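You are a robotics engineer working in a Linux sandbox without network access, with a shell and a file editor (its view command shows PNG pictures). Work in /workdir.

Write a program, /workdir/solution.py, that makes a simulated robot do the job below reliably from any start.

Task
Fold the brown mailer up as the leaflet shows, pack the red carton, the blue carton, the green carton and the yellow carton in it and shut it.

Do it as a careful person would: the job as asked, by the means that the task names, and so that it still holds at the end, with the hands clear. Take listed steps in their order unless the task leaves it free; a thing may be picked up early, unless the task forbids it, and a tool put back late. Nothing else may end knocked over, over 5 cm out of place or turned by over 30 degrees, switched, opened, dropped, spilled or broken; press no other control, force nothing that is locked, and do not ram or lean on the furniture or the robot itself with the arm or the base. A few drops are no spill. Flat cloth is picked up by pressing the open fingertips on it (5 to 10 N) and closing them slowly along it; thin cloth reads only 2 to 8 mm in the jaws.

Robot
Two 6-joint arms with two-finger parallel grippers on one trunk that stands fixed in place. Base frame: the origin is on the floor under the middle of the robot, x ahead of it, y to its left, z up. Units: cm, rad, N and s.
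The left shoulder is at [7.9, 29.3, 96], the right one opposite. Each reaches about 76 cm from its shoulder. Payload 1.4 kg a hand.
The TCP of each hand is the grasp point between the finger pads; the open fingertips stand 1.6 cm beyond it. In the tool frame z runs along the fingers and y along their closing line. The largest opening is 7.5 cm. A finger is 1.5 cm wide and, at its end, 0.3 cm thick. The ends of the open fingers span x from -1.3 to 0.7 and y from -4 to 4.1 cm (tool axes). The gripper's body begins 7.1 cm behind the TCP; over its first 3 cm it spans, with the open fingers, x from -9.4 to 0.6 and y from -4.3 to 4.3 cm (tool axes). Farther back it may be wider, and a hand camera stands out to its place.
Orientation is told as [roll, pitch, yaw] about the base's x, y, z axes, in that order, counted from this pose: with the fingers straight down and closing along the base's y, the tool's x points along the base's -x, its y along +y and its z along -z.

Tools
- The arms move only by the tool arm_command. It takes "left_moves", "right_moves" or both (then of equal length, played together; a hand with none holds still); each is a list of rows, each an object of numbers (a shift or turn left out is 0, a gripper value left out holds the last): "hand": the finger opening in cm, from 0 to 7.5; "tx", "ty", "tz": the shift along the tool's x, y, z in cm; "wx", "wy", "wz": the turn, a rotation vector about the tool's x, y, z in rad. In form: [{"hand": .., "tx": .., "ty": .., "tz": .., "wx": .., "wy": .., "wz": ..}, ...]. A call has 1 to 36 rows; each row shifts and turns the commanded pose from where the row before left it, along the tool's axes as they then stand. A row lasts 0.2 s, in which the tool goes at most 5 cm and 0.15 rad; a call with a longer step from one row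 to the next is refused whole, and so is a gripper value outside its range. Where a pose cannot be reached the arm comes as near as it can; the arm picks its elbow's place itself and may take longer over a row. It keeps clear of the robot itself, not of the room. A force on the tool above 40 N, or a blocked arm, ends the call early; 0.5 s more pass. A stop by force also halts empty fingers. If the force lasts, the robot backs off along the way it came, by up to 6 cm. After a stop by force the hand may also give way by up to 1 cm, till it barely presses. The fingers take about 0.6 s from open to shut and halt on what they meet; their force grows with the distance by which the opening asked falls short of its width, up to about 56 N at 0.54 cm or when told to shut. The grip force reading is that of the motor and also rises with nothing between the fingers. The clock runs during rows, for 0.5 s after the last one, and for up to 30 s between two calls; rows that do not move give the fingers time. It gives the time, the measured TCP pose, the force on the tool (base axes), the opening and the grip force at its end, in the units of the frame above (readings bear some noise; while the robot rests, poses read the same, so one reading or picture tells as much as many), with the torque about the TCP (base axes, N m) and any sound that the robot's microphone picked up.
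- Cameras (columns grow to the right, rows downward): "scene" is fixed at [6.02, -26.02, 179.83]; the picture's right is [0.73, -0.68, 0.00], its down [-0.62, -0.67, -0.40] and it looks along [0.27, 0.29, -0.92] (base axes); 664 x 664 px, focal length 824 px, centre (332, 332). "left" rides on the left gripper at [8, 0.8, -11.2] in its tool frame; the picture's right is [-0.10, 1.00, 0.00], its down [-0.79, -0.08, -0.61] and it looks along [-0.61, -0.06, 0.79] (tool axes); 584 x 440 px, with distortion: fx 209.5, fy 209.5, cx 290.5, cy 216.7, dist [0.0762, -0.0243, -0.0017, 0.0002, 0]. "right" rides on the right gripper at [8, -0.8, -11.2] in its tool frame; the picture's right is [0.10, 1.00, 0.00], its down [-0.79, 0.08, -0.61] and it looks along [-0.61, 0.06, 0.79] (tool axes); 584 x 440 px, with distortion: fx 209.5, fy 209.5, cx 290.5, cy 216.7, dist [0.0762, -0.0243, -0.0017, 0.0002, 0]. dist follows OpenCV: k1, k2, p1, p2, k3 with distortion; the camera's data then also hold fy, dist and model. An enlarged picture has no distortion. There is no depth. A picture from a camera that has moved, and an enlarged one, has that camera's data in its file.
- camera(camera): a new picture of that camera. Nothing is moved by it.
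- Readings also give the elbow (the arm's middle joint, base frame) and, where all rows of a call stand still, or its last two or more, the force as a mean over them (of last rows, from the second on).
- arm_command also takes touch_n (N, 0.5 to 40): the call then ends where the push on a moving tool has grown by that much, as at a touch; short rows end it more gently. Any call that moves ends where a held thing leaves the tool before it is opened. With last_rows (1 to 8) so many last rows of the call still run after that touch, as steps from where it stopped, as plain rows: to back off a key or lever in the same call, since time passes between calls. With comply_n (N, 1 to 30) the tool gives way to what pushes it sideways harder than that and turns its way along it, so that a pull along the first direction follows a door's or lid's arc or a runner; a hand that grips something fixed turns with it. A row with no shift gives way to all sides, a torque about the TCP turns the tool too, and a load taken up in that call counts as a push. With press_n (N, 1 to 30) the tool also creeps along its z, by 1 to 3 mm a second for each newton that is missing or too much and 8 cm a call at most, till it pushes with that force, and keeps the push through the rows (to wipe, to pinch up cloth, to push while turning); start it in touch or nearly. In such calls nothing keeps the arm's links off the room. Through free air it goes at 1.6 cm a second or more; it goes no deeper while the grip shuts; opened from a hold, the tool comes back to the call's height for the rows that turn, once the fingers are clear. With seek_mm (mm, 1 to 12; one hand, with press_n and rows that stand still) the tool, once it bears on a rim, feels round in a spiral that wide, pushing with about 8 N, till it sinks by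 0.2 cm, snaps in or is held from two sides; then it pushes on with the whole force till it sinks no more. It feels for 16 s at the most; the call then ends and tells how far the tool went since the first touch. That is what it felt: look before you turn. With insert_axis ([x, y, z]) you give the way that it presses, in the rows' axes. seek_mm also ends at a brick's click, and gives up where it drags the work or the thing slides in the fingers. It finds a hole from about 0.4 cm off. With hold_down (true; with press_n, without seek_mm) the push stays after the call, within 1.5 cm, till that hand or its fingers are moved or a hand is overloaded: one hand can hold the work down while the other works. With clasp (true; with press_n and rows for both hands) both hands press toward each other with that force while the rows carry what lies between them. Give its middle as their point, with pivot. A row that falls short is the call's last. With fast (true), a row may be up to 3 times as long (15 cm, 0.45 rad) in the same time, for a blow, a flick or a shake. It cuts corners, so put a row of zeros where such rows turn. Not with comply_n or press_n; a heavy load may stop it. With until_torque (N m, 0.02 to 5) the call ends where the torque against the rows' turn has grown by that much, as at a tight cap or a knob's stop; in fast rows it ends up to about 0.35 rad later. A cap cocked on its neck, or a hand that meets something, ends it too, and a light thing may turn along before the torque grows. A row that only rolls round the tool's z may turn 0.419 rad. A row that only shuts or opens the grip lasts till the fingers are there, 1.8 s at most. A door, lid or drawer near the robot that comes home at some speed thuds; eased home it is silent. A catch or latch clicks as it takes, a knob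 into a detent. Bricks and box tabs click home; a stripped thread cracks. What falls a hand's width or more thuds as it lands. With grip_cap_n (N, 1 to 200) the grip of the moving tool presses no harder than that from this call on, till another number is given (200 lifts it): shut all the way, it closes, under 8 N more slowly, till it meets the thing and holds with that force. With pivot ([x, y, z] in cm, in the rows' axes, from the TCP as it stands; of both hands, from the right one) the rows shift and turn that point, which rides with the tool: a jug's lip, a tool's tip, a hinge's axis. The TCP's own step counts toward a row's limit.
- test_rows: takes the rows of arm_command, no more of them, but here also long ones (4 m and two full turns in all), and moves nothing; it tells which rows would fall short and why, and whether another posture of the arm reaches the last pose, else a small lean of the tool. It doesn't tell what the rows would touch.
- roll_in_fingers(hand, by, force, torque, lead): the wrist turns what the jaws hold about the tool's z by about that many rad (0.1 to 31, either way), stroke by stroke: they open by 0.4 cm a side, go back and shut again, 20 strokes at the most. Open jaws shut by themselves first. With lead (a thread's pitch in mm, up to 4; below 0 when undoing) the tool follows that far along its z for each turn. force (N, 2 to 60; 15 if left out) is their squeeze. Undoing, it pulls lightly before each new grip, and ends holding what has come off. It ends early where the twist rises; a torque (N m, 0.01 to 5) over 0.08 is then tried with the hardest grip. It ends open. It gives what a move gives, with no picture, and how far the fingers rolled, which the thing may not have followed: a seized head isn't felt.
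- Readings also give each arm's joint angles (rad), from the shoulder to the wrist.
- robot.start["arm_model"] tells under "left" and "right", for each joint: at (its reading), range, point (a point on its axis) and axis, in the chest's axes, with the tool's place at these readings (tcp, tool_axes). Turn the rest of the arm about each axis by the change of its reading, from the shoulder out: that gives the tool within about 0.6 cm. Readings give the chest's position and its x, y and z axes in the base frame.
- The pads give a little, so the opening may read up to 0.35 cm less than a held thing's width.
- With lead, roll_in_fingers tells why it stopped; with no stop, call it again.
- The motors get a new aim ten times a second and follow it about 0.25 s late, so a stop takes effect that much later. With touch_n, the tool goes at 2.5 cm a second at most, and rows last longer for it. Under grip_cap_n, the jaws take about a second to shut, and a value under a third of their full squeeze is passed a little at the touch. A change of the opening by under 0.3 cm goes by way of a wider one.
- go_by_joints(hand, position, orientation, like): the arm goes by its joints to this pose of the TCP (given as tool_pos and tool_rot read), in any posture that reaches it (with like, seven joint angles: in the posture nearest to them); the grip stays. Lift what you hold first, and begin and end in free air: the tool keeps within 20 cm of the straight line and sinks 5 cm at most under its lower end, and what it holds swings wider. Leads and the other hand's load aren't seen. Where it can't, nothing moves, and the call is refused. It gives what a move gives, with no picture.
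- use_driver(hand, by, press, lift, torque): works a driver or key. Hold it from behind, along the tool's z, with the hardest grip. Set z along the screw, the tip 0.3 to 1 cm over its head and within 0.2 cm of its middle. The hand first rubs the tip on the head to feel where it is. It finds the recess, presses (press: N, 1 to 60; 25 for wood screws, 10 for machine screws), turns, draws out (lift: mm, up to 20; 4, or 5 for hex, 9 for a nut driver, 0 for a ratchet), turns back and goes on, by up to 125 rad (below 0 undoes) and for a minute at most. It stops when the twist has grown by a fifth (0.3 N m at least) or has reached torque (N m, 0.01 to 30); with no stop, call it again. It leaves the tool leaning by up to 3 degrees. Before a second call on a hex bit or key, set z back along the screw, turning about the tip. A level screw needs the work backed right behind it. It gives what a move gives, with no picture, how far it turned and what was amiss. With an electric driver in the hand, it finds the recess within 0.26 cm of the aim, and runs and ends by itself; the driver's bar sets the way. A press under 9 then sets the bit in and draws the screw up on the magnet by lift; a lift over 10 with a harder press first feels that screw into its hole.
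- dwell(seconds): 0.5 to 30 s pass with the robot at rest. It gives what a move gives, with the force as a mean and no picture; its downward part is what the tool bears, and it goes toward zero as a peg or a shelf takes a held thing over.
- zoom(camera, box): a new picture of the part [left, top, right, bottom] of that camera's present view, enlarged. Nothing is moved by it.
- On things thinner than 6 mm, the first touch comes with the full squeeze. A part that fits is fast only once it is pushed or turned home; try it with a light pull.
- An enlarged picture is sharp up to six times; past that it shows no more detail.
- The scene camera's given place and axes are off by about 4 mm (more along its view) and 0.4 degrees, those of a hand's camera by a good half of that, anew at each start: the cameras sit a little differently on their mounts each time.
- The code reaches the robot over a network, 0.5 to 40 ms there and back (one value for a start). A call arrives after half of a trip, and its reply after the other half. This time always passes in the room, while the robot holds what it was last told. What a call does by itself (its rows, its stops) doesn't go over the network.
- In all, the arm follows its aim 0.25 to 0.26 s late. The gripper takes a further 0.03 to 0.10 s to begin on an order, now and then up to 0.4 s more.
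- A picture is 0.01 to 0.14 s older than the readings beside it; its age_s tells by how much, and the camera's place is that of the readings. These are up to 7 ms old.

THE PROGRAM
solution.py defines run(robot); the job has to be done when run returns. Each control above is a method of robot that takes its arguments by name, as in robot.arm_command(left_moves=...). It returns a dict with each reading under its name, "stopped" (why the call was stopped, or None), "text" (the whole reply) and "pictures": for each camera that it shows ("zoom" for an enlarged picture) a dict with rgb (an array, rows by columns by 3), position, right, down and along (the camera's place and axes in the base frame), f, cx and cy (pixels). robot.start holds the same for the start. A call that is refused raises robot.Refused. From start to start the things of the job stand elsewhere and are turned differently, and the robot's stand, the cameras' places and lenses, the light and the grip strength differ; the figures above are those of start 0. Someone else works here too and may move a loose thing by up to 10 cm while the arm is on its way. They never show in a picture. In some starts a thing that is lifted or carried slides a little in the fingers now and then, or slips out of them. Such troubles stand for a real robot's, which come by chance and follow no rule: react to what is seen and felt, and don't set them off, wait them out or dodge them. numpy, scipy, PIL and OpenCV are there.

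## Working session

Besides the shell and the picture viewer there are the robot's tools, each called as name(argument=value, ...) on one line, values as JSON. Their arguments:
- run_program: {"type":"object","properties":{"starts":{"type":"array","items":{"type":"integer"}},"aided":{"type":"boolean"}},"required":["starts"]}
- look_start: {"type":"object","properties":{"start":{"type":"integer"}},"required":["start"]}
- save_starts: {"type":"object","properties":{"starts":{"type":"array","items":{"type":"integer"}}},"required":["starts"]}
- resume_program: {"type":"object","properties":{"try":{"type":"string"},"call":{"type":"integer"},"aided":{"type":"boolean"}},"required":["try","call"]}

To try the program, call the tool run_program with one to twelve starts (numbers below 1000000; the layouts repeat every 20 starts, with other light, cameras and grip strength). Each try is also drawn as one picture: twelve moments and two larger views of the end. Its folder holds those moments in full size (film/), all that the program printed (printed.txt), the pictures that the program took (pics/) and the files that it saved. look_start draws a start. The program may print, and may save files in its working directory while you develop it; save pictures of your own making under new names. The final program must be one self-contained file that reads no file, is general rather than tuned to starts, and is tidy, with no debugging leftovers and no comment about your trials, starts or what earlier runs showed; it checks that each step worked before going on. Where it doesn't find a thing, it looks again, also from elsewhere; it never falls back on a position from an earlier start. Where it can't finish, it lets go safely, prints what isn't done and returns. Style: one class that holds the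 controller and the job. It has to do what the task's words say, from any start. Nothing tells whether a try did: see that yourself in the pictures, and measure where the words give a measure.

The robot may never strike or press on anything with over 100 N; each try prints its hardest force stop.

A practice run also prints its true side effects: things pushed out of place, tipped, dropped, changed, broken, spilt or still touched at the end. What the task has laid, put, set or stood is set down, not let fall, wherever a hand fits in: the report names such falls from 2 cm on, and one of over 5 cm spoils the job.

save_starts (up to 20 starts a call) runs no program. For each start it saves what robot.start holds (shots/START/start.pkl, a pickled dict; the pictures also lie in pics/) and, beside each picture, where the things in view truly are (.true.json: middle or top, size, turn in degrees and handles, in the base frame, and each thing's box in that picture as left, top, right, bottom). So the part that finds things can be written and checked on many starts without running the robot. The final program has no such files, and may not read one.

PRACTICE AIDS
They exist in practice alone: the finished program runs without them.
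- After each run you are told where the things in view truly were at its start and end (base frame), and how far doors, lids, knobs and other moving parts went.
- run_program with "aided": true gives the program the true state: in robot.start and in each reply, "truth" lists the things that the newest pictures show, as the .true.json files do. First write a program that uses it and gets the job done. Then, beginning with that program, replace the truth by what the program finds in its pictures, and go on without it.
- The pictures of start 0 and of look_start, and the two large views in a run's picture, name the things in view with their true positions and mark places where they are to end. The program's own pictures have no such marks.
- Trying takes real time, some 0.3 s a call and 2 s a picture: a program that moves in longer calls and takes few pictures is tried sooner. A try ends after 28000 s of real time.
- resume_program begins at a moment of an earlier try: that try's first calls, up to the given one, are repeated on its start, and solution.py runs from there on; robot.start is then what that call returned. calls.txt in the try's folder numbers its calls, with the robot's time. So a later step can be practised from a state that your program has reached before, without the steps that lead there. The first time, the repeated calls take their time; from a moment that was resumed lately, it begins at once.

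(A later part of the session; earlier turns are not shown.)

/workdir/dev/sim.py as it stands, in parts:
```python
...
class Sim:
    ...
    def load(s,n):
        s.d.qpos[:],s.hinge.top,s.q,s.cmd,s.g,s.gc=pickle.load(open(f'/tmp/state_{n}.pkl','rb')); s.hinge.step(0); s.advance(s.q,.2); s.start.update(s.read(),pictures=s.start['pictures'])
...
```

```bash
cd /workdir/dev; for f in st1 st2 st3 st4 st5 st6; do echo "## $f"; cat $f.py; done; cat mk.sh dry.py
```

```text
## st1
def other(h): return R_ if h==L_ else L_
def sg(h): return 1 if h==L_ else -1
def Fo(F): return (None,None,None,F)
def hold(b,h,p,O,F=22):
    p=np.array([*p,.3]); b.mv(h,(p+[0,0,9]-6*O[:,2],O,0),(p+[0,0,1.7],)); b.mv(h,(p,),Fo([0,0,-F]),step=.5,tag='hold')
def away(b,h):
    p,O=b.aim[h]; b.mv(h,(p+[0,0,1],None,None,0),(p+[0,0,8]-5*O[:,2],),([-5,32*sg(h),18],ori(0)))
def pry(b,h,u,v0,L,pre,top=42):
    o=other(h); s=sg(h); O=ori(0,0,0); P=lambda r,a,z=0:arc([u,s*(v0+.25),z],[0,s,0],r,a)
    b.mv(h,(P(L+.7,0,6),O,0),(P(L+.7,0,1),))
    b.mv(h,(P(L+.45,0),),Fo([0,0,-4.5]),step=.4)
    b.both({h:[(P(L,0),None,None,[0,-min(pre,8.5)*s,-4.5])],o:[Fo([0,pre*.35*s,-24])]},step=.4,still=2,tag='edge')
    b.mv(h,(P(L,7),None,None,[0,-pre*s,0]),*[(P(L,a),None,None,[0,-np.interp(a,[27,42],[pre,3.5])*s,0]) for a in np.linspace(15,top,5)],step=.35,tag='arc')
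    b.both({h:[(P(L+1,0)+[0,0,3.7],None,None,0)],o:[Fo([0,0,-20])]},step=1,tag='release')
def stage1(b,h=L_,X=33.5,out=True):
    o=other(h); s=sg(h); n=h[0].upper()+'be'
    hold(b,o,(3.8,-5*s),ori(0,0,8*s))
    b.mv(h,([7,18*s,15],ori(0),0))
    for k in range(4):
        b.track(); pry(b,h,7.3,8.5,4.72,11 if (b.ang(n) or 0)<4 else 4)
        if b.ang(n) is None or b.ang(n)>11: break
    else: return
    b.track(); psi=15; O=rv([0,np.radians(psi),0])@ori(0,0,-30*s); u=7; G=arc([u,8.5*s,.15],[0,s,0],1.5,60)
    b.mv(h,pad([u,14.5*s,4],ori(0,0,-30*s),4,s),pad([u,13.6*s,.6],ori(0,0,-30*s),4,s))
    b.mv(h,pad([u,12*s,.6],ori(0,0,-30*s),4,s),pad(G,O,4,s),step=.8,tag='scoop')
    b.mv(h,*[pad(G,O,g,s) for g in (3,2,1,0)],still=3,tag='pinch')
    away(b,o); H=[5.15,0,.15]; top=-68
    b.mv(h,*[about(H,[0,a,0],G,O) for a in np.linspace(0,top,7)],step=.6,tag='tilt')
    b.mv(h,*[about(H,[0,a,0],G,O) for a in np.linspace(top,top*.4,4)],step=.6,tag='rest')
    b.track(); a=b.aim[h]; b.setframe([X,4*s],0); b.mv(h,a,step=.7,tag='drag')
    if out: p,O=b.aim[h]; b.mv(h,(p,O,6),still=2); b.mv(h,(p-5*O[:,2],),step=1,tag='out')
## st2
def stage2(b,h=L_):
    o=other(h); s=sg(h); b.track()
    b.mv(h,([10,20*s,12],ori(0,0,-30*s),0))
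    hold(b,o,(0,-16.5*s),ori(0,0,8*s),24)
    b.track()
    def W(r,a,F=0,lean=0,v=-3.5,psi=0):
        n=np.array([-np.sin(np.radians(a)),0,np.cos(np.radians(a))]); return (arc([5.15,v*s,.15],[1,0,0],r,a)+[.6,0,0]-.15*n,rv([0,np.radians(psi),0])@ori(0,0,-lean*s),None,n*F)
    b.mv(h,([21,12*s,9],ori(0,0,-45*s)),([21.5,10*s,3],),([21.5,5.5*s,3],),tag='under')
    b.mv(h,*[W(17,a,0,45,5.5) for a in (25,45,65,85)],W(16,88,0,25,2,4),W(11,90,0,15,psi=4),W(9,94,1,4,psi=4),step=1.5,tag='90')
    for r,a,F in ((8,100,2.5),(8,110,3),(7.5,120,3),(6,130,3),(4.9,140,8),(4.7,150,18),(4.6,160,23),(4.6,168,23)):
        b.mv(h,W(r,a,F,4),step=1,tag=str(a))
        if a in (168,): b.shot()
    b.mv(h,W(5.1,150),W(6.5,125),W(8.3,105),W(9.5,88,0,10,0),step=1.2,tag='back')
    b.mv(h,([9,5*s,11],ori(0,0,-25*s)),([8,19*s,14],ori(0))); b.shot()
## st3
def stage3(b,h=R_,X=39):
    o=other(h); s=sg(h); b.track(); away(b,h)
    d=X-b.c[0]; O=ori(90*s,35,15*s)
    b.mv(o,([-2,-16*s,14],ori(45*s,15,10*s),0),([0,0,8],O),([3,0,3],)); b.mv(o,([4.8+d,0,3],),step=1,tag='slid'); b.track()
    a=b.ang('B') or 88; O=ori(90*s,35,15*s)
    b.mv(o,([1,0,5],),([1,0,18.5],O)); b.mv(o,(arc([5.15,0,.15],[1,0,0],18.3,a),),(arc([5.15,0,.15],[1,0,0],17.5,a-28),),step=1,tag='tilted')
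    def W(a,F,lu=30,r=4.8,v=-3.5):
        n=np.array([np.sin(np.radians(a)),0,np.cos(np.radians(a))]); return (arc([-5.15,v*s,.15],[-1,0,0],r,a)-.35*n,ori(-90*s,lu,-20*s),None,rv([0,.3*(a>135),0])@n*F)
    H=np.array([-5.15,3.5*s,.15]); O=rv([0,-np.radians(35),0])@ori(-90*s,0,-20*s); G=arc(H,[-1,0,0],2.2,55); k=1 if O[0,1]<0 else -1
    b.mv(h,([-10,14*s,12],ori(-45*s,15,-20*s),5),pad(G+[-5,0,5],O,5,k),pad(G+[-2,0,0],O,5,k)); b.mv(h,pad(G,O,5,k),step=1,tag='under')
    b.mv(o,([2,-3*s,19],),([-2,-16*s,16],ori(45*s,15,10*s)),tag='leant'); b.shot()
    b.mv(h,*[pad(G,O,g,k) for g in (4,3,2,1,0)],still=3,tag='pinch')
    b.mv(h,*[about(H,[0,a,0],G,O) for a in (15,30,42)],step=.6,tag='swung')
    b.mv(h,*[about(H,[0,a,0],G,O) for a in (30,15,-3)],step=.6,tag='rest')
    b.track(); a=b.aim[h]; b.setframe([X,0],0); b.mv(h,a,step=.7,tag='drag')
    p,O=b.aim[h]; b.mv(h,(p,O,3),still=2); b.mv(h,(p-5*O[:,2],),step=1,tag='out'); b.track()
    hold(b,o,(0,-16.5*s),ori(0,0,8*s),24)
    b.mv(h,(W(35,0,35,6.5)[0],None,0),W(35,0,35),W(55,1,35),W(80,2,20),W(110,3,10),W(125,4,10),step=.8,tag='125')
    b.mv(o,Fo([-4,0,-26]))
    for a,F in ((140,6),(150,14),(160,20),(168,20)): b.mv(h,W(a,F,10),step=1,tag=str(a))
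    b.mv(h,*[W(a,0,10) for a in (150,120,90,70)],([-9,0,9],),step=1.2,tag='back'); b.shot()
## st4
def grab(b,h,th=82):
    s=sg(h); b.track(); O=rv([0,np.radians(th-90),0])@ori(-90*s,0,-42*s); G=arc([-5.15,4*s,.15],[-1,0,0],3.5,th); A=arc([-5.15,4*s,.15],[-1,0,0],3.5,b.ang('F') or 80)
    b.mv(h,([-6,14*s,14],ori(-60*s,0,-30*s),3),(A+[0,0,5],O),(A,)); b.mv(h,(A,O,0),(G,),still=3); b.track(); b.setframe([36.5,0],0); b.mv(h,(G,O),step=1); b.mv(h,Fo([0,0,-12]),tag='grab')
def drop(b,h):
    s=sg(h); p,O=b.aim[h]; b.mv(h,Fo(0),(p,O,3),still=2); b.mv(h,(p+[0,0,5],),([-6,18*s,14],ori(-45*s,0,-30*s),0))
def eartip(e,s,a,th=82,r=3.3,hh=2.2):
    a=np.radians(a); th=np.radians(th); up=np.array([np.cos(th),0,np.sin(th)]); n=np.array([-np.sin(th),0,np.cos(th)])
    return (np.array([5.15,8.5,.15])+hh*up+(r*np.sin(a)-.45*np.cos(a))*n+[0,r*np.cos(a)+.55*np.sin(a),0])*[e,s,1]
def ears(b,h):
    s=sg(h); b.track()
    Q=lambda a:rv([0,0,s*np.radians(np.interp(a,[-30,20,120],[-8,10,55]))])@ori(0,0,-47*s); E=lambda a,r=3.4:eartip(1,s,a,72,r,2.4)
    b.mv(h,([2,18*s,7],Q(-30),0),([10,15*s,2.5],),([10,11*s,1.5],)); b.mv(h,*[(E(a),Q(a)) for a in (-30,0,22,45,68,90,110,130,148)],step=1,tag='be')
    b.mv(h,(E(110),Q(110)),(E(65),Q(80)),([0,14*s,6],Q(0)),step=1.5,tag='off')
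    O=ori(-90*s,0,-35*s)
    b.mv(h,([-9.5,12*s,8],O,0),([-9.5,11.5*s,2],)); b.mv(h,*[(eartip(-1,s,a),) for a in np.linspace(0,163,8)],step=1,tag='fe')
    b.mv(h,(eartip(-1,s,130),),(eartip(-1,s,90),),(eartip(-1,s,80,hh=7.5),),([-4,18*s,11],ori(-45*s,0,-30*s)),step=1.5); b.shot()
def stage4(b):
    away(b,R_); p,O=b.aim[L_]; b.mv(L_,(p+[0,0,1],None,None,0),(p+[0,0,8],))
    grab(b,L_); ears(b,R_); drop(b,L_); grab(b,R_); ears(b,L_)
## st5
def QS(s,lean,lu): return rv([0,-np.radians(lu),0])@ori(0,0,-lean*s)
def SA(s,u,lu,H,r,a,lean,F):
    n=np.array([0,-s*np.sin(np.radians(a)),np.cos(np.radians(a))]); return (arc([u,H[0]*s,H[1]],[0,s,0],r,a)-.35*n,QS(s,lean,lu),None,n*F)
def lidpose(s,th,v=6.2):
    return about([5.15,0,.15],[0,90-th,0],[5.15,v*s,8+(v-6.2)*.36],ori(-90*s,0,-70*s))
def lidhold(b,h,th):
    s=sg(h); b.track()
    b.mv(h,([-2,20*s,13],ori(-90*s,0,-55*s),5),lidpose(s,th,15)); b.mv(h,lidpose(s,th),step=2); b.mv(h,(None,None,0),still=3,tag='lidpinch')
    b.mv(h,*[lidpose(s,t) for t in np.linspace(th,91,4)],Fo([0,0,-8]),step=.7,tag='lidhold')
def lift(b,h,u=1):
    o=other(h); s=sg(h); b.track(); G,OG=b.aim[o]
    b.mv(h,([u,24*s,6],QS(s,45,0),0)); p,R=about([0,-8.83*s,0],[3*s,0,0],G,OG)
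    b.mv(o,Fo(0),(p+[0,0,1.5],R),step=1,tag='lifted')
    b.mv(h,([u,22*s,.5],),([u,18.5*s,.5],),step=1.5); b.mv(o,(G,OG),Fo([0,0,-8]),step=1,tag='down'); b.track()
def two(s,P,Q,lu=0):
    "pads at P (inner) and Q (outer), left-hand coordinates"
    P=np.array(P)*[1,s,1]; Q=np.array(Q)*[1,s,1]; g=np.linalg.norm(Q-P); y=(Q-P)/g*s; z=np.array([np.tan(np.radians(lu)),0,-1]); z-=y*(z@y); z/=np.linalg.norm(z)
    return (P+Q)/2,np.array([np.cross(y,z),y,z]).T,min(g,7.5)
def side(b,h,u=-2.3,lu=18,front=True):
    o=other(h); s=sg(h); b.track()
    A=lambda *a,lu=lu:SA(s,u,lu,*a)
    b.mv(h,*[A((8.83,.15),9.5,a,l,1.5,lu=lu*a/60) for a,l in ((20,45),(40,45),(60,40))],step=1,tag='o60')
    b.mv(h,*[A((8.83,.15),9.5,a,l,1.5) for a,l in ((78,30),(95,25))],step=1,tag='o95'); b.shot()
    b.mv(h,A((8.83,5.65),4.2,120,30,2.5),step=.7,tag='t120')
    T=[(145,(-3,9.5,5)),(148,(-7,9.6,5)),(150,(-7.6,7.5,4.8)),(150,(-5.5,7.5,4.6)),(170,(-5.5,7.5,4.6)),(188,(-5.5,7.5,4)),(190,(-6.2,9.4,4)),(192,(-4.5,9.7,3.6)),(195,(-2.3,9.2,3.2))]
    if not front: T=[(145,(u,9.3,5)),(170,(u,9.2,4)),(195,(u,9.2,3.2))]
    for a,Q in T+[(210,(u,9.1,2.8)),(225,(u,9.1,2.5)),(240,(u,9.1,2.3)),(255,(u,9.1,2.1))]:
        P,_,_,F=SA(1,u,0,(8.83,5.65),4.2,a,0,2.5) if a<=180 else SA(1,u,0,(8.2,5.65),3.6,a,0,2.5)
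        for k in range(3):
            b.mv(h,(*two(s,P,Q,lu),F*[1,0,1]),step=.7,tag='a%d'%a)
            if not b.last['stopped']: break
        if a in (188,): b.shot()
    R=QS(s,0,lu); b.mv(h,([u,8.5*s,1.6],R,0,0),step=.3,still=3,grip_cap_n=12,tag='shut')
    for f in (12,22,30):
        b.mv(h,([u,8.5*s,1.6],R,0,[0,0,-f]),still=3,tag='down%d'%f)
        if 'click' in b.last['text']: break
    b.mv(h,Fo(0),(None,None,3),still=2,tag='open',grip_cap_n=200); b.mv(h,([u-3,8.5*s,9],),([-6,18*s,14],),tag='off'); b.shot()
def stage5(b): drop(b,R_); lidhold(b,R_,b.ang('B') or 65); b.shot(); lift(b,L_); side(b,L_)
## st6
def hzoom(b,h,P,rad):
    c=b.r.camera(camera=h)['pictures'][h]; p,R=b.tip(h); m=b.meas(h); d=m[1]@R.T@(np.array(P)-p+R[:,2]*1.6)+m[0]-c['position']; z=d@c['along']
    x=d@c['right']/z*c['f']+c['cx']; y=d@c['down']/z*c['f']+c['cy']; q=rad/z*c['f']
    b.say('   pic',b.tr(b.r.zoom(camera=h,box=[int(max(0,x-q*1.33)),int(max(0,y-q)),int(min(584,x+q*1.33)),int(min(440,y+q))])))
def probe(b):
    h=L_; s=1; u=-2.3; R=QS(1,0,18)
    b.mv(R_,(None,None,5),still=2); b.mv(R_,lidpose(-1,88,15),([0,-15,10],),([1.5,-3,7],ori(100,0,35),7.5),tag='look'); look=lambda:hzoom(b,R_,[0,8,3],5); look()
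    b.track(); b.mv(h,([u,8.3,2.3],R,2.4),tag='open')
    b.mv(h,([u,8.4,2.5],R,1.8),([u,8.5,3],R,1.2),([u,8.5,3.3],R,.7),step=.15,still=2,tag='up'); look()
    b.mv(h,([u,8.5,3],R,2.4),([u,8.5,1.2],),tag='low'); b.mv(h,(None,None,0),still=3,tag='shut'); look()
    for l in (10,20,-10,0): b.mv(h,(None,QS(1,l,18)),step=.5,tag='lean%d'%l)
    look(); b.mv(h,(None,None,3),still=2,tag='open'); b.mv(h,([u-3,8.5*s,9],),([-6,18*s,14],),tag='off'); look()
def probe(b):
    h=L_; s=1; u=-2.3; R=QS(1,0,18)
    p,O=b.aim[R_]; b.mv(R_,about([5.15,0,.15],[0,-3,0],p,O),Fo([-1,0,-3]),tag='B')
    b.mv(h,([u,7.8,2.3],R,2.6),([u,7.8,1.4],),tag='open')
    b.mv(h,([u,8.5,1.4],R,0),step=.2,still=3,grip_cap_n=12,tag='shut'); b.mv(h,Fo(0),still=10,tag='wait')
    b.mv(R_,Fo(0),(None,None,5),still=2,tag='rel'); b.mv(R_,lidpose(-1,88,15),([-8,-12,10],ori(90,0,50),0),([-8,2,4.8],),tag='front'); b.track()
    for f in (0,3,6): b.mv(R_,([-5.7,2,4.8],None,None,[f,0,0]),step=1,still=1,tag='F%d'%f)
    b.mv(R_,([-8,2,4.8],None,None,0),([-8,-3,9],),([1.5,-4,7],ori(100,0,40),7.5),tag='look'); look=lambda:hzoom(b,R_,[0,8,3],5); look()
    for f in (12,22,30): b.mv(h,Fo([0,0,-f]),still=3,tag='down%d'%f)
    look(); b.mv(h,Fo(0),(None,None,1.3),still=2,tag='1.3'); b.mv(h,(None,None,3),still=2,tag='open'); look()
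def wallhold(b,h,u=-2,lean=35):
    s=sg(h); b.track(); b.mv(h,([u,8.5*s,2.5],QS(s,0,lean),3)); b.mv(h,(None,None,0),still=3,grip_cap_n=200,tag='wallhold')
def stage6(b):
    wallhold(b,L_); b.mv(R_,([-6,-12,12],ori(45,0,30),0),([-2,-24,9],QS(-1,45,0)))
    b.track(); G,OG=b.aim[L_]; b.mv(L_,about([0,8.83,0],[-5,0,0],G+[0,0,.3],OG),step=1,tag='lifted')
    b.mv(R_,([-2,-22.5,.5],),([-2,-18.5,.5],),step=1.5); b.mv(L_,(G,OG),Fo([0,0,-8]),step=1,tag='down'); side(b,R_,front=False)
cat dev/lib0.py dev/kin.py dev/arm0.py dev/cal14.py dev/exp0.py dev/exp1.py dev/st?.py - > solution.py
import runpy,os,sys
from sim import *
r=Sim(); os.chdir('/tmp'); G=runpy.run_path('/workdir/solution.py')
for v in G['CAL'].values(): v[:]=[0]*24
if len(sys.argv)>2 and sys.argv[2]!='0': r.load(sys.argv[2])
G['run'](r)
if len(sys.argv)>3: r.dump(sys.argv[3])
if r.frames: r.film()
L=open('log.txt').read().split('\n'); bad=[l for l in L if 'HIT' in l or 'LIMIT' in l]
if len(sys.argv)>1: print('\n'.join([l for l in L if l not in bad][:int(sys.argv[1])]))
print(len(bad),'bad'); print('\n'.join(l[:200] for l in bad[::max(1,len(bad)//5)]))
```

```bash
cd /workdir/dev; cat model.py sim.py hinge.py plan.py; tail -5 ../runs/032_start14/calls.txt
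```

```text
"""My own MuJoCo stand-in of the cell, built from measurements."""
import numpy as np, mujoco, pickle, cv2
from scipy.spatial.transform import Rotation as Rot
exec(open('/workdir/dev/lib0.py').read()); exec(open('/workdir/dev/kin.py').read())
f=lambda v:' '.join('%.6f'%x for x in np.ravel(v)); m_=lambda v:f(np.array(v)/100)
quat=lambda R:f(np.roll(Rot.from_matrix(R).as_quat(),1))
def slab(z,x0,t,tb=None,i=0): return [(.6,i,z),(.6,t,z),(x0,i,z),(x0,tb or t,z)]
FING=[slab(0,-.55,.2)+slab(-1.3,-1.8,.47)+slab(-2.7,-3.15,.75),slab(-2.7,-3.15,.75)+slab(-4.8,-5.3,1.5),slab(-4.8,-5.3,1.5)+slab(-6.6,-9.4,2.2)+slab(-7.8,-9.4,2.4)]
def arm_xml(h,ch):
    P,A=ch.pt,ch.ax; R=ch.R; tip=ch.p+R[:,2]*1.6; T=lambda v:tip+R@v; n=h[0]
    up=np.cross(P[3]-P[2],A[2]); up/=np.linalg.norm(up); up*=np.sign(up[2]); out=P[4]-T([-4.4,0,-17.9]); out=A[4]*np.sign(out@A[4])
    cap=lambda nm,a,b,r,t='capsule':f'<geom name="{n}_{nm}" class="{n}" type="{t}" fromto="{m_(a)} {m_(b)}" size="{r/100}"/>'
    box=lambda nm,c,s:f'<geom name="{n}_{nm}" class="{n}" type="box" pos="{m_(T(c))}" quat="{quat(R)}" size="{m_(s)}"/>'
    G=['',cap('upper',P[1],P[2],3.5),cap('fore',P[2]+up*5.8,P[3],3.5),cap('l4',P[3],P[4]+out*2.5,2.8)+cap('m5',P[4],P[4]+out*5.7,3.,'cylinder'),
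       cap('m6',T([-4.4,0,-14.8]),T([-4.4,0,-20.5]),2.9,'cylinder'),
       cap('mg',T([-4.4,0,-9]),T([-4.4,0,-14.8]),2.9,'cylinder')+box('rail',[-4.4,0,-8.6],[5,4.3,.8])+box('plug',[-8.4,0,-10.5],[1,1.5,1.5])+box('cam',[8.7,.8 if n=='l' else -.8,-13.8],[1.3,1.1,1.3])+box('stalk',[3,0,-13.8],[5,.5,.5])]
    G[5]+=f'<site name="{n}_tip" pos="{m_(tip)}" quat="{quat(R)}"/>'
    for s in (1,-1):
        G[5]+=f'<body name="{n}_f{s}" pos="{m_(tip)}" quat="{quat(R)}" gravcomp="1"><joint name="{n}_g{s}" type="slide" axis="0 {s} 0" range="0 .0375" armature="1" damping="150"/><inertial pos="-.02 0 -.05" mass=".07" diaginertia="5e-5 5e-5 5e-5"/>'+''.join(f'<geom name="{n}_f{s}_{k}" class="{n}" type="mesh" mesh="f{s}_{k}"/>' for k in range(3))+'</body>'
    com=[P[0],(P[1]+P[2])/2,(P[2]+P[3])/2,P[4],P[5],T([-4.4,0,-11])]; mass=[.2,1.47,.98,.47,.4,.55]; x=''
    for i in range(6):
        x+=f'<body name="{n}{i}" gravcomp="1"><inertial pos="{m_(com[i])}" mass="{mass[i]}" diaginertia="{f([mass[i]*.002]*3)}"/><joint name="{n}{i}" pos="{m_(P[i])}" axis="{f(A[i])}" ref="{ch.q0[i]}" range="{f(ch.lim[i])}" armature="{.032 if i<3 else .002}" damping="{KD[i]}" frictionloss="{FR[i]}" solimpfriction=".999 .9999 .001"/>{G[i]}'
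    return x+'</body>'*6
KP=[250,380,250,12,10,10]; KD=[14,20,14,1.5,1.5,1.5]; FR=[.4,1.,.8,.09,.08,.08]
# panels: name, parent, pivot(u,v), axis, convex pieces
def panels():
    rect=lambda a,b,c,d:[(a,c),(b,c),(b,d),(a,d)]
    ear=np.array([(10.43,8.5),(10.27,10.75),(8.83,13.22),(5.8,13.22),(5.42,12.85),(5.42,8.5)])
    tk=[(20.55,7.25),(23.15,7.25),(24.0,7.08),(24.72,6.6),(25.2,5.88),(25.37,5.03)]
    out=[('base',None,None,None,[rect(-5.15,5.15,-8.83,8.83)]),('F','base',(-5.15,0),(0,1,0),[rect(-10.62,-5.15,1.08,8.5),rect(-10.62,-5.15,-8.5,-1.08),rect(-9.6,-5.15,-1.08,1.08)]),('B','base',(5.15,0),(0,-1,0),[rect(5.15,10.65,-8.5,8.5)]),
         ('Lid','B',(10.65,0),(0,-1,0),[rect(10.65,20.55,-7.72,7.72)]),('T','Lid',(20.55,0),(0,-1,0),[tk+[(u,-v) for u,v in tk[::-1]]])]
    for S,s in (('L',1),('R',-1)):
        for nm,par,v,poly in (('fe','F',8.5,ear*[-1,1]),('be','B',8.5,ear),('o','base',8.83,[(-5.15,8.83),(5.15,8.83),(5.28,9.4),(5.28,14.33),(-5.28,14.33),(-5.28,9.4)]),('t',S+'o',14.33,rect(-4.87,4.87,14.33,15.)),
              ('i',S+'t',15.,[(-4.85,15),(4.85,15),(4.56,20.3),(-4.56,20.3)]),('w','Lid',7.72,[(10.87,7.72),(11.0,8.4),(11.35,9.2),(11.85,9.9),(12.8,10.8),(13.85,11.55),(15.0,12.3),(18.25,12.3),(19.85,7.72)])):
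            out.append((S+nm,par,(0,s*v),(s,0,0),[np.array(poly)*[1,s]]))
    return out
PAN=panels()
def build(AM,c=(33.47,.27),yaw=.123,extra='',mu=1.,mut=.38,muc=.42):
    ch={h:Chain(AM[h]) for h in AM}; assets=''
    for s in (1,-1):
        for k in range(3): assets+=f'<mesh name="f{s}_{k}" vertex="{m_(np.array(FING[k])*[1,s,1])}"/>'
    def body(nm):
        nonlocal assets
        _,par,piv,ax,polys=[p for p in PAN if p[0]==nm][0]
        x=f'<body name="base" pos="{m_([*c,74.15])}" euler="0 0 {yaw}"><freejoint name="base"/>' if par is None else f'<body name="{nm}"><joint name="{nm}" pos="{m_([*piv,0])}" axis="{f(ax)}" range="-2 3.1" armature="2e-6"/>'
        for k,p in enumerate(polys):
            assets+=f'<mesh name="p{nm}{k}" vertex="{m_([(u,v,z) for u,v in p for z in (-.15,.15)])}"/>'
            x+=f'<geom name="p_{nm}_{k}" type="mesh" mesh="p{nm}{k}" density="170" contype="4" conaffinity="15" priority="3" friction="{muc}" rgba=".75 .6 .4 1"/>'
        return x+''.join(body(p[0]) for p in PAN if p[1]==nm)+'</body>'
    B=body('base')
    xml=f'''<mujoco><compiler angle="radian"/><option timestep=".001" integrator="implicitfast" cone="elliptic" impratio="10"/>
<default><geom solref=".004 1" solimp=".95 .99 .001"/><default class="l"><geom contype="1" conaffinity="14" priority="2" friction="{mu}" rgba=".3 .35 .5 1"/></default><default class="r"><geom contype="2" conaffinity="13" priority="2" friction="{mu}" rgba=".3 .45 .35 1"/></default></default>
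<asset>{assets}</asset><worldbody><geom name="table" type="box" pos=".45 0 .72" size=".35 .5 .02" contype="8" conaffinity="7" priority="1" friction="{mut}" rgba=".6 .6 .6 1"/>
<geom name="beam" type="box" pos=".05 0 .828" size=".118 .44 .03" contype="8" conaffinity="7" group="2"/>{arm_xml('left',ch['left'])}{arm_xml('right',ch['right'])}{B}{extra}</worldbody>
<equality><joint joint1="l_g1" joint2="l_g-1" solref=".003 1"/><joint joint1="r_g1" joint2="r_g-1" solref=".003 1"/></equality>
<actuator>{''.join(''.join(f'<position joint="{n}{i}" kp="{KP[i]}"/>' for i in range(6))+f'<position joint="{n}_g1" kp="40000" forcerange="-112 112"/>' for n in 'lr')}</actuator></mujoco>'''
    m=mujoco.MjModel.from_xml_string(xml); return m,mujoco.MjData(m),ch
def render(m,d,eye,at,n=300,fov=.35):
    eye=np.array(eye)/100; a=np.array(at)/100-eye; a/=np.linalg.norm(a); r=np.cross(a,[0,0,1.]); r/=np.linalg.norm(r); dn=np.cross(a,r)
    g=np.linspace(-fov,fov,n); V=(a+g[None,:,None]*r+g[:,None,None]*dn).reshape(-1,3); V/=np.linalg.norm(V,axis=1)[:,None]
    gid=np.zeros(n*n,np.int32); dist=np.zeros(n*n); N=np.zeros(n*n*3)
    mujoco.mj_multiRay(m,d,eye,V.ravel(),np.array([1,1,0,0,0,0],np.uint8),1,-1,gid,dist,N,n*n,3.)
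    sh=.7+.3*(N.reshape(-1,3)@[-.45,.35,.8]); im=(m.geom_rgba[gid,:3]*sh[:,None]*255).reshape(n,n,3); b=m.geom_bodyid[gid].reshape(n,n)
    im[:-1,:-1][(b[1:,:-1]!=b[:-1,:-1])|(b[:-1,1:]!=b[:-1,:-1])]*=.4
    return im.astype('u1')[...,::-1].copy()
from model import *
exec(open('/workdir/dev/exp0.py').read().split('class X')[0]); LONG={v:k for k,v in SH.items()}
HL=dict(F=17,B=17,Lid=15.4,T=14.5,**{s+k:v for s in 'LR' for k,v in dict(fe=5,be=5,o=10.3,t=9.7,i=9.7,w=9).items()})
exec(open('/workdir/dev/hinge.py').read())
class Sim:
    class Refused(Exception): pass
    def __init__(s,start=14,c=(33.47,.27),yaw=.123,**kw):
        S=pickle.load(open(f'/workdir/shots/{start}/start.pkl','rb')); s.m,s.d,s.ch=build(S['arm_model'],c,yaw,**kw); m,d=s.m,s.d
        s.q={h:s.ch[h].q0.copy() for h in s.ch}; s.cmd={h:s.ch[h].fk(s.q[h]) for h in s.ch}; s.g={h:7.5 for h in s.ch}; s.gc=dict(s.g); d.qpos[[6,7,14,15]]=.0375
        s.hn=list(HL); s.hq=[m.joint(n).qposadr[0] for n in s.hn]; s.hv=[m.joint(n).dofadr[0] for n in s.hn]; s.hinge=Hinge(s); s.frames=[]; s.bad={}; s.names=[m.geom(i).name for i in range(m.ngeom)]
        s.advance(s.q,.2); s.start=dict(S,**s.read()); s.start['pictures']=S['pictures']
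    def advance(s,q,T):
        n=max(1,int(round(T/.01))); d=s.d
        for k in range(1,n+1):
            for h,o in (('left',0),('right',7)):
                d.ctrl[o:o+6]=s.q[h]+(q[h]-s.q[h])*k/n; s.gc[h]+=np.clip(s.g[h]-s.gc[h],-.125,.125); d.ctrl[o+6]=(s.gc[h]-(.25 if s.gc[h]==0 else 0))/200
            mujoco.mj_step(s.m,d,10); s.hinge.step(.01)
            if k%10==0:
                for a,b in d.contact.geom:
                    a,b=sorted((s.names[a],s.names[b]))
                    if (a[:2]=='l_' and b[:2]=='r_') or a=='beam' or any(x[:2] in('l_','r_') and x[2:4] not in('f1','f-') for x in (a,b)): s.bad[(a,b)]=1
        s.q=dict(q)
    def read(s):
        d=s.d; r=dict(t=round(d.time,1),stopped=None,text='',pictures={})
        for h,o in (('left',0),('right',8)):
            q=d.qpos[o:o+6].copy(); p,R,P,A=s.ch[h].fk(q,True); J=np.r_[np.cross(A,p-P).T/100,A.T]; W=np.linalg.solve(J.T,(q-s.q[h])*KP)
            r.update({h+'_tool_pos':p.round(2).tolist(),h+'_tool_rot':Rot.from_matrix(R@R0).as_euler('xyz').round(3).tolist(),h+'_joint angles':np.insert(q,2,0).tolist(),h+'_gripper_width':round((d.qpos[o+6]+d.qpos[o+7])*100,2),h+'_contact_force':W[:3].round(1).tolist(),h+'_ft_torque':W[3:].tolist()})
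        b=d.body('base'); M=b.xmat.reshape(3,3)
        r['truth']=[dict(name='brown mailer',centre=b.xpos*100,yaw=np.degrees(np.arctan2(M[1,0],M[0,0]))-90,tilt=np.degrees(np.arccos(min(1,M[2,2]))))]+[dict(name='brown mailer '+LONG[n],now=np.degrees(d.qpos[i])) for n,i in zip(s.hn,s.hq)]
        if s.bad: r['text']='sound HIT '+str(list(s.bad)); s.bad={}
        return r
    def arm_command(s,left_moves=(),right_moves=(),**kw):
        M=dict(left=left_moves,right=right_moves)
        for k in range(max(map(len,M.values()))):
            q=dict(s.q)
            for h in M:
                if not M[h]: continue
                r=M[h][k]; p,R=s.cmd[h]; s.cmd[h]=(p+R@[r.get(a,0) for a in('tx','ty','tz')],R@rv([r.get(a,0) for a in('wx','wy','wz')])); q[h],mg=s.ch[h].ik(*s.cmd[h],s.q[h]); s.g[h]=r.get('hand',s.g[h])
            s.advance(q,.2)
        s.advance(s.q,.5); return s.read()
    def go_by_joints(s,hand,position,orientation):
        s.cmd[hand]=(np.array(position),rpy(orientation)); q=dict(s.q); q[hand]=s.ch[hand].ik(*s.cmd[hand],s.q[hand])[0]; s.advance(q,1); return s.read()
    def dump(s,n): pickle.dump((s.d.qpos.copy(),s.hinge.top,s.q,s.cmd,s.g,s.gc),open(f'/tmp/state_{n}.pkl','wb'))
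    def load(s,n):
        s.d.qpos[:],s.hinge.top,s.q,s.cmd,s.g,s.gc=pickle.load(open(f'/tmp/state_{n}.pkl','rb')); s.hinge.step(0); s.advance(s.q,.2); s.start.update(s.read(),pictures=s.start['pictures'])
    def dwell(s,seconds): s.advance(s.q,seconds); return s.read()
    def snap(s,tag=''):
        c=s.d.body('base').xpos*100+[0,0,4]; im=np.vstack([render(s.m,s.d,c+e,c,260,.33) for e in ([-50,8,38],[-25,55,30])]); cv2.putText(im,'%.0f %s'%(s.d.time,tag),(3,12),0,.45,(0,255,255)); s.frames.append(im)
    def zoom(s,**k): s.snap(); return s.read()
    camera=zoom
    def film(s,out='/workdir/dev/s.png',cols=6):
        F=s.frames+[s.frames[0]*0]*(-len(s.frames)%min(cols,len(s.frames))); cv2.imwrite(out,np.vstack([np.hstack(F[i:i+cols]) for i in range(0,len(F),cols)]))
class Hinge:
    def __init__(h,s):
        h.s=s; h.M=np.array([HL[n] for n in s.hn])*.01; h.j=[s.m.joint(n).id for n in s.hn]; h.top=np.array([np.full(len(h.j),.23),np.zeros(len(h.j))]); s.m.dof_damping[s.hv]=.02*h.M; h.step(0)
    def step(h,dt):
        s=h.s; q=s.d.qpos[s.hq]; top=h.top[0]=np.maximum(h.top[0],abs(q)); e=.23+.42*(top-.23); h.top[1]=np.clip(h.top[1],q-e,q+e)
        s.m.qpos_spring[s.hq]=h.top[1]; s.m.jnt_stiffness[h.j]=h.M*(.8+.35*np.exp(-(top-.23)/.6))/e
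from sim import *
import itertools
class Plan:
    def __init__(s,c=(37,0),yaw=0):
        S=pickle.load(open('/workdir/shots/14/start.pkl','rb')); s.m,s.d,s.ch=build(S['arm_model'],c,np.radians(yaw)); m=s.m
        s.N=[m.geom(i).name for i in range(m.ngeom)]; s.place(c,yaw)
        for h in s.ch: s.park(h)
    def place(s,c,yaw):
        s.c=np.r_[c,74.]; s.B=rv([0,0,np.radians(yaw)]); a=s.m.joint('base').qposadr[0]; s.d.qpos[a:a+7]=np.r_[c[0]/100,c[1]/100,.7415,np.cos(np.radians(yaw/2)),0,0,np.sin(np.radians(yaw/2))]
    def park(s,h): s.set(h,s.B.T@([25,48*(1 if h=='left' else -1),98]-s.c),R0)
    def set(s,h,p,R,g=0):
        R=s.B@R; ch=s.ch[h]; p=s.B@p+s.c-R[:,2]*1.6; w=p+R@[-4.4,0,-16.3]-ch.pt[0]; q=np.array([np.arctan2(w[1],w[0])*ch.ax[0][2],.9,1.3,.9,1.57,0])
        a,A=ch.fk(q); q[5]=logr(R@A.T)@ch.fk(q,True)[3][5]; q,mg=ch.ik(p,R,q); o=0 if h=='left' else 8
        s.d.qpos[o:o+6]=q; s.d.qpos[o+6:o+8]=g/200; return mg
    def fold(s,**k):
        for n in HL: s.d.qpos[s.m.joint(n).qposadr[0]]=np.radians(k.get(n,k.get(n[1:],0) if n[0] in 'LR' and n!='Lid' else 0))
    def G(s,f): return [i for i,n in enumerate(s.N) if f(n)]
    def dist(s,A,B,mx=6):
        mujoco.mj_kinematics(s.m,s.d); best=(mx,'',''); X=s.d.geom_xpos; r=s.m.geom_rbound
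        for a in A:
            for b in B:
                if (np.linalg.norm(X[a]-X[b])-r[a]-r[b])*100<best[0]:
                    v=mujoco.mj_geomDistance(s.m,s.d,a,b,mx/100,None)*100
                    if v<best[0]-1e-6: best=(round(v,2),s.N[a],s.N[b])
        return best
    def arms(s): return s.dist(s.G(lambda n:n[:2]=='l_'),s.G(lambda n:n[:2]=='r_'))
    def room(s,h): return min(s.dist(s.G(lambda n:n[:2]==h[0]+'_'),s.G(lambda n:n=='beam')),s.dist(s.G(lambda n:n[:2]==h[0]+'_' and not n.endswith(('_0','_1'))),s.G(lambda n:n=='table')))
    def box(s,h,skip=(),mx=3): return s.dist(s.G(lambda n:n[:2]==h[0]+'_'),s.G(lambda n:n[:2]=='p_' and n.split('_')[1] not in skip),mx)
    def body(s,h): return s.dist(s.G(lambda n:n[:2]==h[0]+'_' and n[2:4] not in('f1','f-')),s.G(lambda n:n[:2]=='p_'))
    def pic(s,eye=(-45,18,35),n=300,fov=.4):
        mujoco.mj_forward(s.m,s.d); c=s.c+[0,0,6]; return render(s.m,s.d,c+eye,c,n,fov)
def arc(h0,out,r,a):
    a=np.radians(a); return np.array(h0,float)+r*np.cos(a)*np.array(out)+[0,0,r*np.sin(a)]
170 315.2 s arm_command
171 316.8 s arm_command
172 319.9 s arm_command
173 321.9 s arm_command
174 321.9 s zoom
```

```bash
cd /workdir; ls runs/032_start14 runs/032_start14/film runs/032_start14/pics | head -60; cat dev/vis0.py; cat dev/a3.py; python3 -c "
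import json
for t in json.load(open('shots/14/pics/000_scene.true.json')): print(str(t)[:330])" | head -30
```

```text
runs/032_start14:
calls.txt
film
film.png
log.txt
pics
printed.txt
solution.py

runs/032_start14/film:
00_255s.png
01_255s.png
02_269s.png
03_269s.png
04_284s.png
05_284s.png
06_301s.png
07_301s.png
08_320s.png
09_320s.png
10_322s.png
11_322s.png

runs/032_start14/pics:
188_zoom.json
188_zoom.png
200_zoom.json
200_zoom.png
216_zoom.json
216_zoom.png
from scipy.optimize import least_squares
from scipy.ndimage import map_coordinates
TABLE=74.; CARD=.27
HALF=[(-9.55,0),(-9.68,.53),(-10.08,.93),(-10.62,1.08),(-10.62,8.53),(-10.43,8.53),(-10.27,10.75),(-8.83,13.22),(-5.8,13.22),(-5.42,12.85),(-5.42,8.53),(-5.15,8.53),(-5.15,8.83),(-5.28,9.4),
 (-5.28,14.38),(-4.87,14.38),(-4.56,20.31),(-1,20.31),(-.8,20.6),(.8,20.6),(1,20.31),(4.56,20.31),(4.87,14.38),(5.28,14.38),(5.28,9.4),(5.15,8.83),(5.15,8.53),(5.42,8.53),(5.42,12.85),(5.8,13.22),(8.83,13.22),(10.27,10.75),(10.43,8.53),(10.62,8.53),
 (10.62,7.75),(10.87,7.75),(11.0,8.4),(11.35,9.2),(11.85,9.9),(12.8,10.8),(13.85,11.55),(15.0,12.3),(18.25,12.3),(19.85,7.75),(20.55,7.75),(20.55,7.25),(23.15,7.25),(24.0,7.08),(24.72,6.6),(25.2,5.88),(25.37,5.03),(25.37,0)]
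HALF=np.array(HALF); OUT=np.r_[HALF,(HALF*[1,-1])[-2:0:-1]]
SLOT=np.array([(-1.08,7.94),(1.08,7.94),(1.08,8.41),(-1.08,8.41)])
def samples(step=.4):
    P=[];N=[];I=[]
    for k,poly in enumerate((OUT,SLOT,(SLOT*[1,-1])[::-1])):
        for i,(a,b) in enumerate(zip(poly,np.roll(poly,-1,0))):
            L=np.linalg.norm(b-a)
            if L<.45: continue
            n=max(1,int((L-.3)/step)); d=(b-a)/L
            for t in (np.arange(n)+.5)/n:
                p=a+d*(.15+t*(L-.3)); nn=np.array([-d[1],d[0]])
                if k==0 and cv2.pointPolygonTest(OUT.astype('f4'),tuple(p+nn*.7),False)>0: continue
                P.append(p);N.append(nn);I.append(i+1000*k)
    return np.c_[P,np.zeros(len(P))],np.c_[N,np.zeros(len(P))],np.array(I)
SP,SN,SI=samples()
def campose(pic): return np.array(pic['position'],float),Rot.from_matrix(np.array([pic['right'],pic['down'],pic['along']]).T).as_matrix()
def proj(pic,pose,P):
    X=(P-pose[0])@pose[1]; z=np.maximum(X[...,2],.5); x=X[...,0]/z; y=X[...,1]/z
    if pic.get('dist') is not None:
        k1,k2,p1,p2,k3=pic['dist']; r=np.minimum(x*x+y*y,3.3); g=1+k1*r+k2*r*r+k3*r**3
        x,y=x*g+2*p1*x*y+p2*(r+2*x*x),y*g+p1*(r+2*y*y)+2*p2*x*y
    return np.stack([x*pic['f']+pic['cx']-.5,y*pic.get('fy',pic['f'])+pic['cy']-.5],-1)
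def brown(pic):
    a=pic['rgb'].astype('f4'); return (a[...,0]-a[...,2])
def measure(pic,B,pose,P,N,rad):
    u=proj(pic,pose,P); T=np.cross([0,0,1],N); t=proj(pic,pose,P+.05*T)-u; n=np.c_[t[:,1],-t[:,0]]; n/=np.linalg.norm(n,axis=1)[:,None]+1e-9
    n*=np.sign(((proj(pic,pose,P+.05*N)-u)*n).sum(1))[:,None]
    s=np.arange(-rad-4,rad+4.01,.5); X=u[:,None]+n[:,None]*s[None,:,None]
    v=map_coordinates(B,[X[...,1],X[...,0]],order=1,cval=np.nan)
    k=np.array([1,1,1,1,1,.5,0,-.5,-1,-1,-1,-1,-1])/5.5*np.exp(-.5*(np.arange(-6,7)/4)**2)
    g=np.nan_to_num(np.lib.stride_tricks.sliding_window_view(v,13,1)@k); ss=s[6:-6]
    j=np.clip((g*np.exp(-.5*(ss/rad)**2)).argmax(1),1,len(ss)-2); i=np.arange(len(P))
    for _ in range(3): j=np.clip(j+(g[i,j+1]>g[i,j]).astype(int)-(g[i,j-1]>g[i,j]),1,len(ss)-2)
    a,b,c=g[i,j-1],g[i,j],g[i,j+1]; off=ss[j]+.5*np.clip(.5*(a-c)/(a-2*b+c-1e-9),-1,1)
    ok=(b>12)&(np.abs(off)<rad)
    return u+n*off[:,None],n,ok
def fitcam(pic,pose,P,N,rads=(30,20,12,8,5,3,3)):
    B=brown(pic)
    for rad in rads:
        m,n,ok=measure(pic,B,pose,P,N,rad)
        f=lambda x:(pose[0]+x[:3],rv(x[3:])@pose[1])
        res=lambda x:np.r_[((proj(pic,f(x),P[ok])-m[ok])*n[ok]).sum(1)]
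        x=np.zeros(6)
        for it in range(4):
            r=res(x); J=np.array([(res(x+e*1e-4)-r)/1e-4 for e in np.eye(6)]).T; w=1/(1+(r/(rad/6))**2)
            H=J.T@(J*w[:,None]); D=np.diag([1,1,1,1,1,1])*rad**2*.1
            x-=np.linalg.solve(H+D,J.T@(w*r)+D@x)
        pose=f(x)
    return pose,r,H,m[ok]
import pickle, time, numpy as np, cv2
from scipy.optimize import least_squares
from scipy.spatial.transform import Rotation as Rot
R0=np.diag([-1.,1,-1])
def rpy(r): return Rot.from_euler('xyz',r).as_matrix()@R0
def rv(v): return Rot.from_rotvec(v).as_matrix()
def logr(R): return Rot.from_matrix(R).as_rotvec()
class Bot:
    def __init__(s,robot):
        s.r=robot; s.last=robot.start; s.log=open('log.txt','w'); s.rec=[]
        s.cmd={h:s.meas(h) for h in ('left','right')}
    def say(s,*a):
        print(*a,file=s.log,flush=True)
    def meas(s,h): return np.array(s.last[h+'_tool_pos'],float),rpy(s.last[h+'_tool_rot'])
    def rows(s,h,p,R,step=4.,n=None):
        p0,Ra=s.cmd[h]; w=logr(Ra.T@R)
        n=n or int(max(1,np.ceil(np.linalg.norm(p-p0)/step),np.ceil(np.linalg.norm(w)/.14)))
        out=[]
        for k in range(n):
            t=(Ra@rv(w*k/n)).T@(p-p0)/n
            out.append(dict(zip(('tx','ty','tz','wx','wy','wz'),map(float,[*t,*(w/n)]))))
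        s.cmd[h]=(np.array(p,float),R)
        return out
    def go(s,h,p,R=None,hand=None,step=4.,**kw):
        R=s.cmd[h][1] if R is None else R
        rows=s.rows(h,np.array(p,float),R,step)
        if hand is not None: rows[0]['hand']=hand
        for k in range(0,len(rows),36):
            s.last=s.r.arm_command(**{h+'_moves':rows[k:k+36]},**kw)
        s.note(h)
    def note(s,h):
        m=s.meas(h); c=s.cmd[h]; L=s.last
        s.say('t',L['t'],h,'cmd',c[0].round(2),'err',(m[0]-c[0]).round(2),np.degrees(logr(m[1]@c[1].T)).round(1),'F',L[h+'_contact_force'],'w',L[h+'_gripper_width'],L['stopped'],list(L.get('pictures',{})))
    def keep(s,r,tag=''):
        s.rec.append((tag,{k:v for k,v in s.last.items() if k!='pictures'},r)); return r
    def zoom(s,P,rad,tag=''):
        c=s.r.start['pictures']['scene']; d=np.array(P)-c['position']; z=d@c['along']
        x=d@c['right']/z*c['f']+c['cx']; y=d@c['down']/z*c['f']+c['cy']; q=min(331,rad/z*c['f'])
        x=np.clip(x,q,664-q); y=np.clip(y,q,664-q)
        return s.keep(s.r.zoom(camera='scene',box=[int(x-q),int(y-q),int(x+q),int(y+q)]),tag)
    def save(s): pickle.dump(s.rec,open('rec.pkl','wb'))
class Chain:
    def __init__(s,m,chest=(0,0,96.)):
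        k=[0,1,3,4,5,6]
        s.q0=np.array(m['at'])[k]; s.lim=np.array(m['range'])[k]
        s.pt=np.array(m['point'])[k]+chest; a=np.array(m['axis'])[k]; s.ax=a/np.linalg.norm(a,axis=1)[:,None]
        s.p=np.array(m['tcp'])+chest; s.R=Rot.from_matrix(np.array(m['tool_axes']).T).as_matrix()
    def fk(s,q,full=False):
        R=np.eye(3); t=np.zeros(3); P=[];A=[]; Q=Rot.from_rotvec(s.ax*(q-s.q0)[:,None]).as_matrix()
        for i in range(6):
            P.append(R@s.pt[i]+t); A.append(R@s.ax[i])
            t=t+R@(s.pt[i]-Q[i]@s.pt[i]); R=R@Q[i]
        if full: return R@s.p+t,R@s.R,np.array(P),np.array(A)
        return R@s.p+t,R@s.R
    def ik(s,p,R,q=None):
        q=(s.q0 if q is None else q).copy()
        for _ in range(60):
            a,B,P,A=s.fk(q,True); e=np.r_[p-a,20*logr(R@B.T)]
            if np.abs(e).max()<1e-3: break
            J=np.r_[np.cross(A,a-P).T,20*A.T]; d=np.linalg.solve(J.T@J+.1*np.eye(6),J.T@e)
            q+=d*min(1,.4/np.abs(d).max())
        return q,(np.minimum(q-s.lim[:,0],s.lim[:,1]-q).min() if np.abs(e).max()<.01 else -9)
def grav(p,R,P,A):
    ms=[(1,1.47,(P[1]+P[2])/2),(2,.98,(P[2]+P[3])/2),(3,.47,P[4]),(4,.4,P[5]),(5,.7,p+R@[-4.4,0,-9])]
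    return np.array([sum(m*.0981*((c-P[j])[0]*A[j][1]-(c-P[j])[1]*A[j][0]) for k,m,c in ms if k>=j) for j in range(6)])
C0=np.array([35,0,74.])
def truepose(ch,x,q):
    dq=x[:6]+x[12:18]*grav(*ch.fk(q,True)); p,R=ch.fk(q+np.radians(dq)); Rb=rv(np.radians(x[21:24]))
    return Rb@(p-C0)+C0+x[18:21],Rb@R
def readpose(ch,x,p,R,q):
    Rb=rv(np.radians(x[21:24])); q,_=ch.ik(Rb.T@(p-C0-x[18:21])+C0,Rb.T@R,q)
    q=q-np.radians(x[:6]+x[12:18]*grav(*ch.fk(q-np.radians(x[:6]),True)))
    return *ch.fk(q),q,(np.minimum(q-ch.lim[:,0],ch.lim[:,1]-q).min() if _>-9 else -9)
am,D=pickle.load(open(f'dev/cal14.pkl','rb')); X={}
for h in ('left','right'):
    ch=Chain(am[h]); E=[]
    for tag,L,p0,pose,C,med,n in D:
        if tag!=h or med>.22 or n<120: continue
        p=np.array(L[h+'_tool_pos']); R=rpy(L[h+'_tool_rot']); q=ch.ik(p,R,np.array(L[h+'_joint angles'])[[0,1,3,4,5,6]])[0]
        E.append((q,R.T@(p0[0]-p),R.T@p0[1],pose))
    def res(x):
        out=[]
        for q,cp,cR,pose in E:
            p,R=truepose(ch,x,q); Rt=pose[1]@(rv(np.radians(x[9:12]))@cR).T; pt=pose[0]-Rt@(cp+x[6:9])
            out.append(np.r_[pt+Rt[:,2]*1.6-p-R[:,2]*1.6,np.degrees(logr(Rt@R.T))*.3])
        return np.array(out)
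    o=least_squares(lambda x:np.r_[res(x).ravel(),x*np.r_[[.03]*6,[.3]*6,[.2]*6,[.1]*6]],np.zeros(24),method='lm')
    X[h]=o.x.round(3).tolist(); print('#',res(o.x).std(0).round(3))
print('CAL=',X)
time_s
things
```

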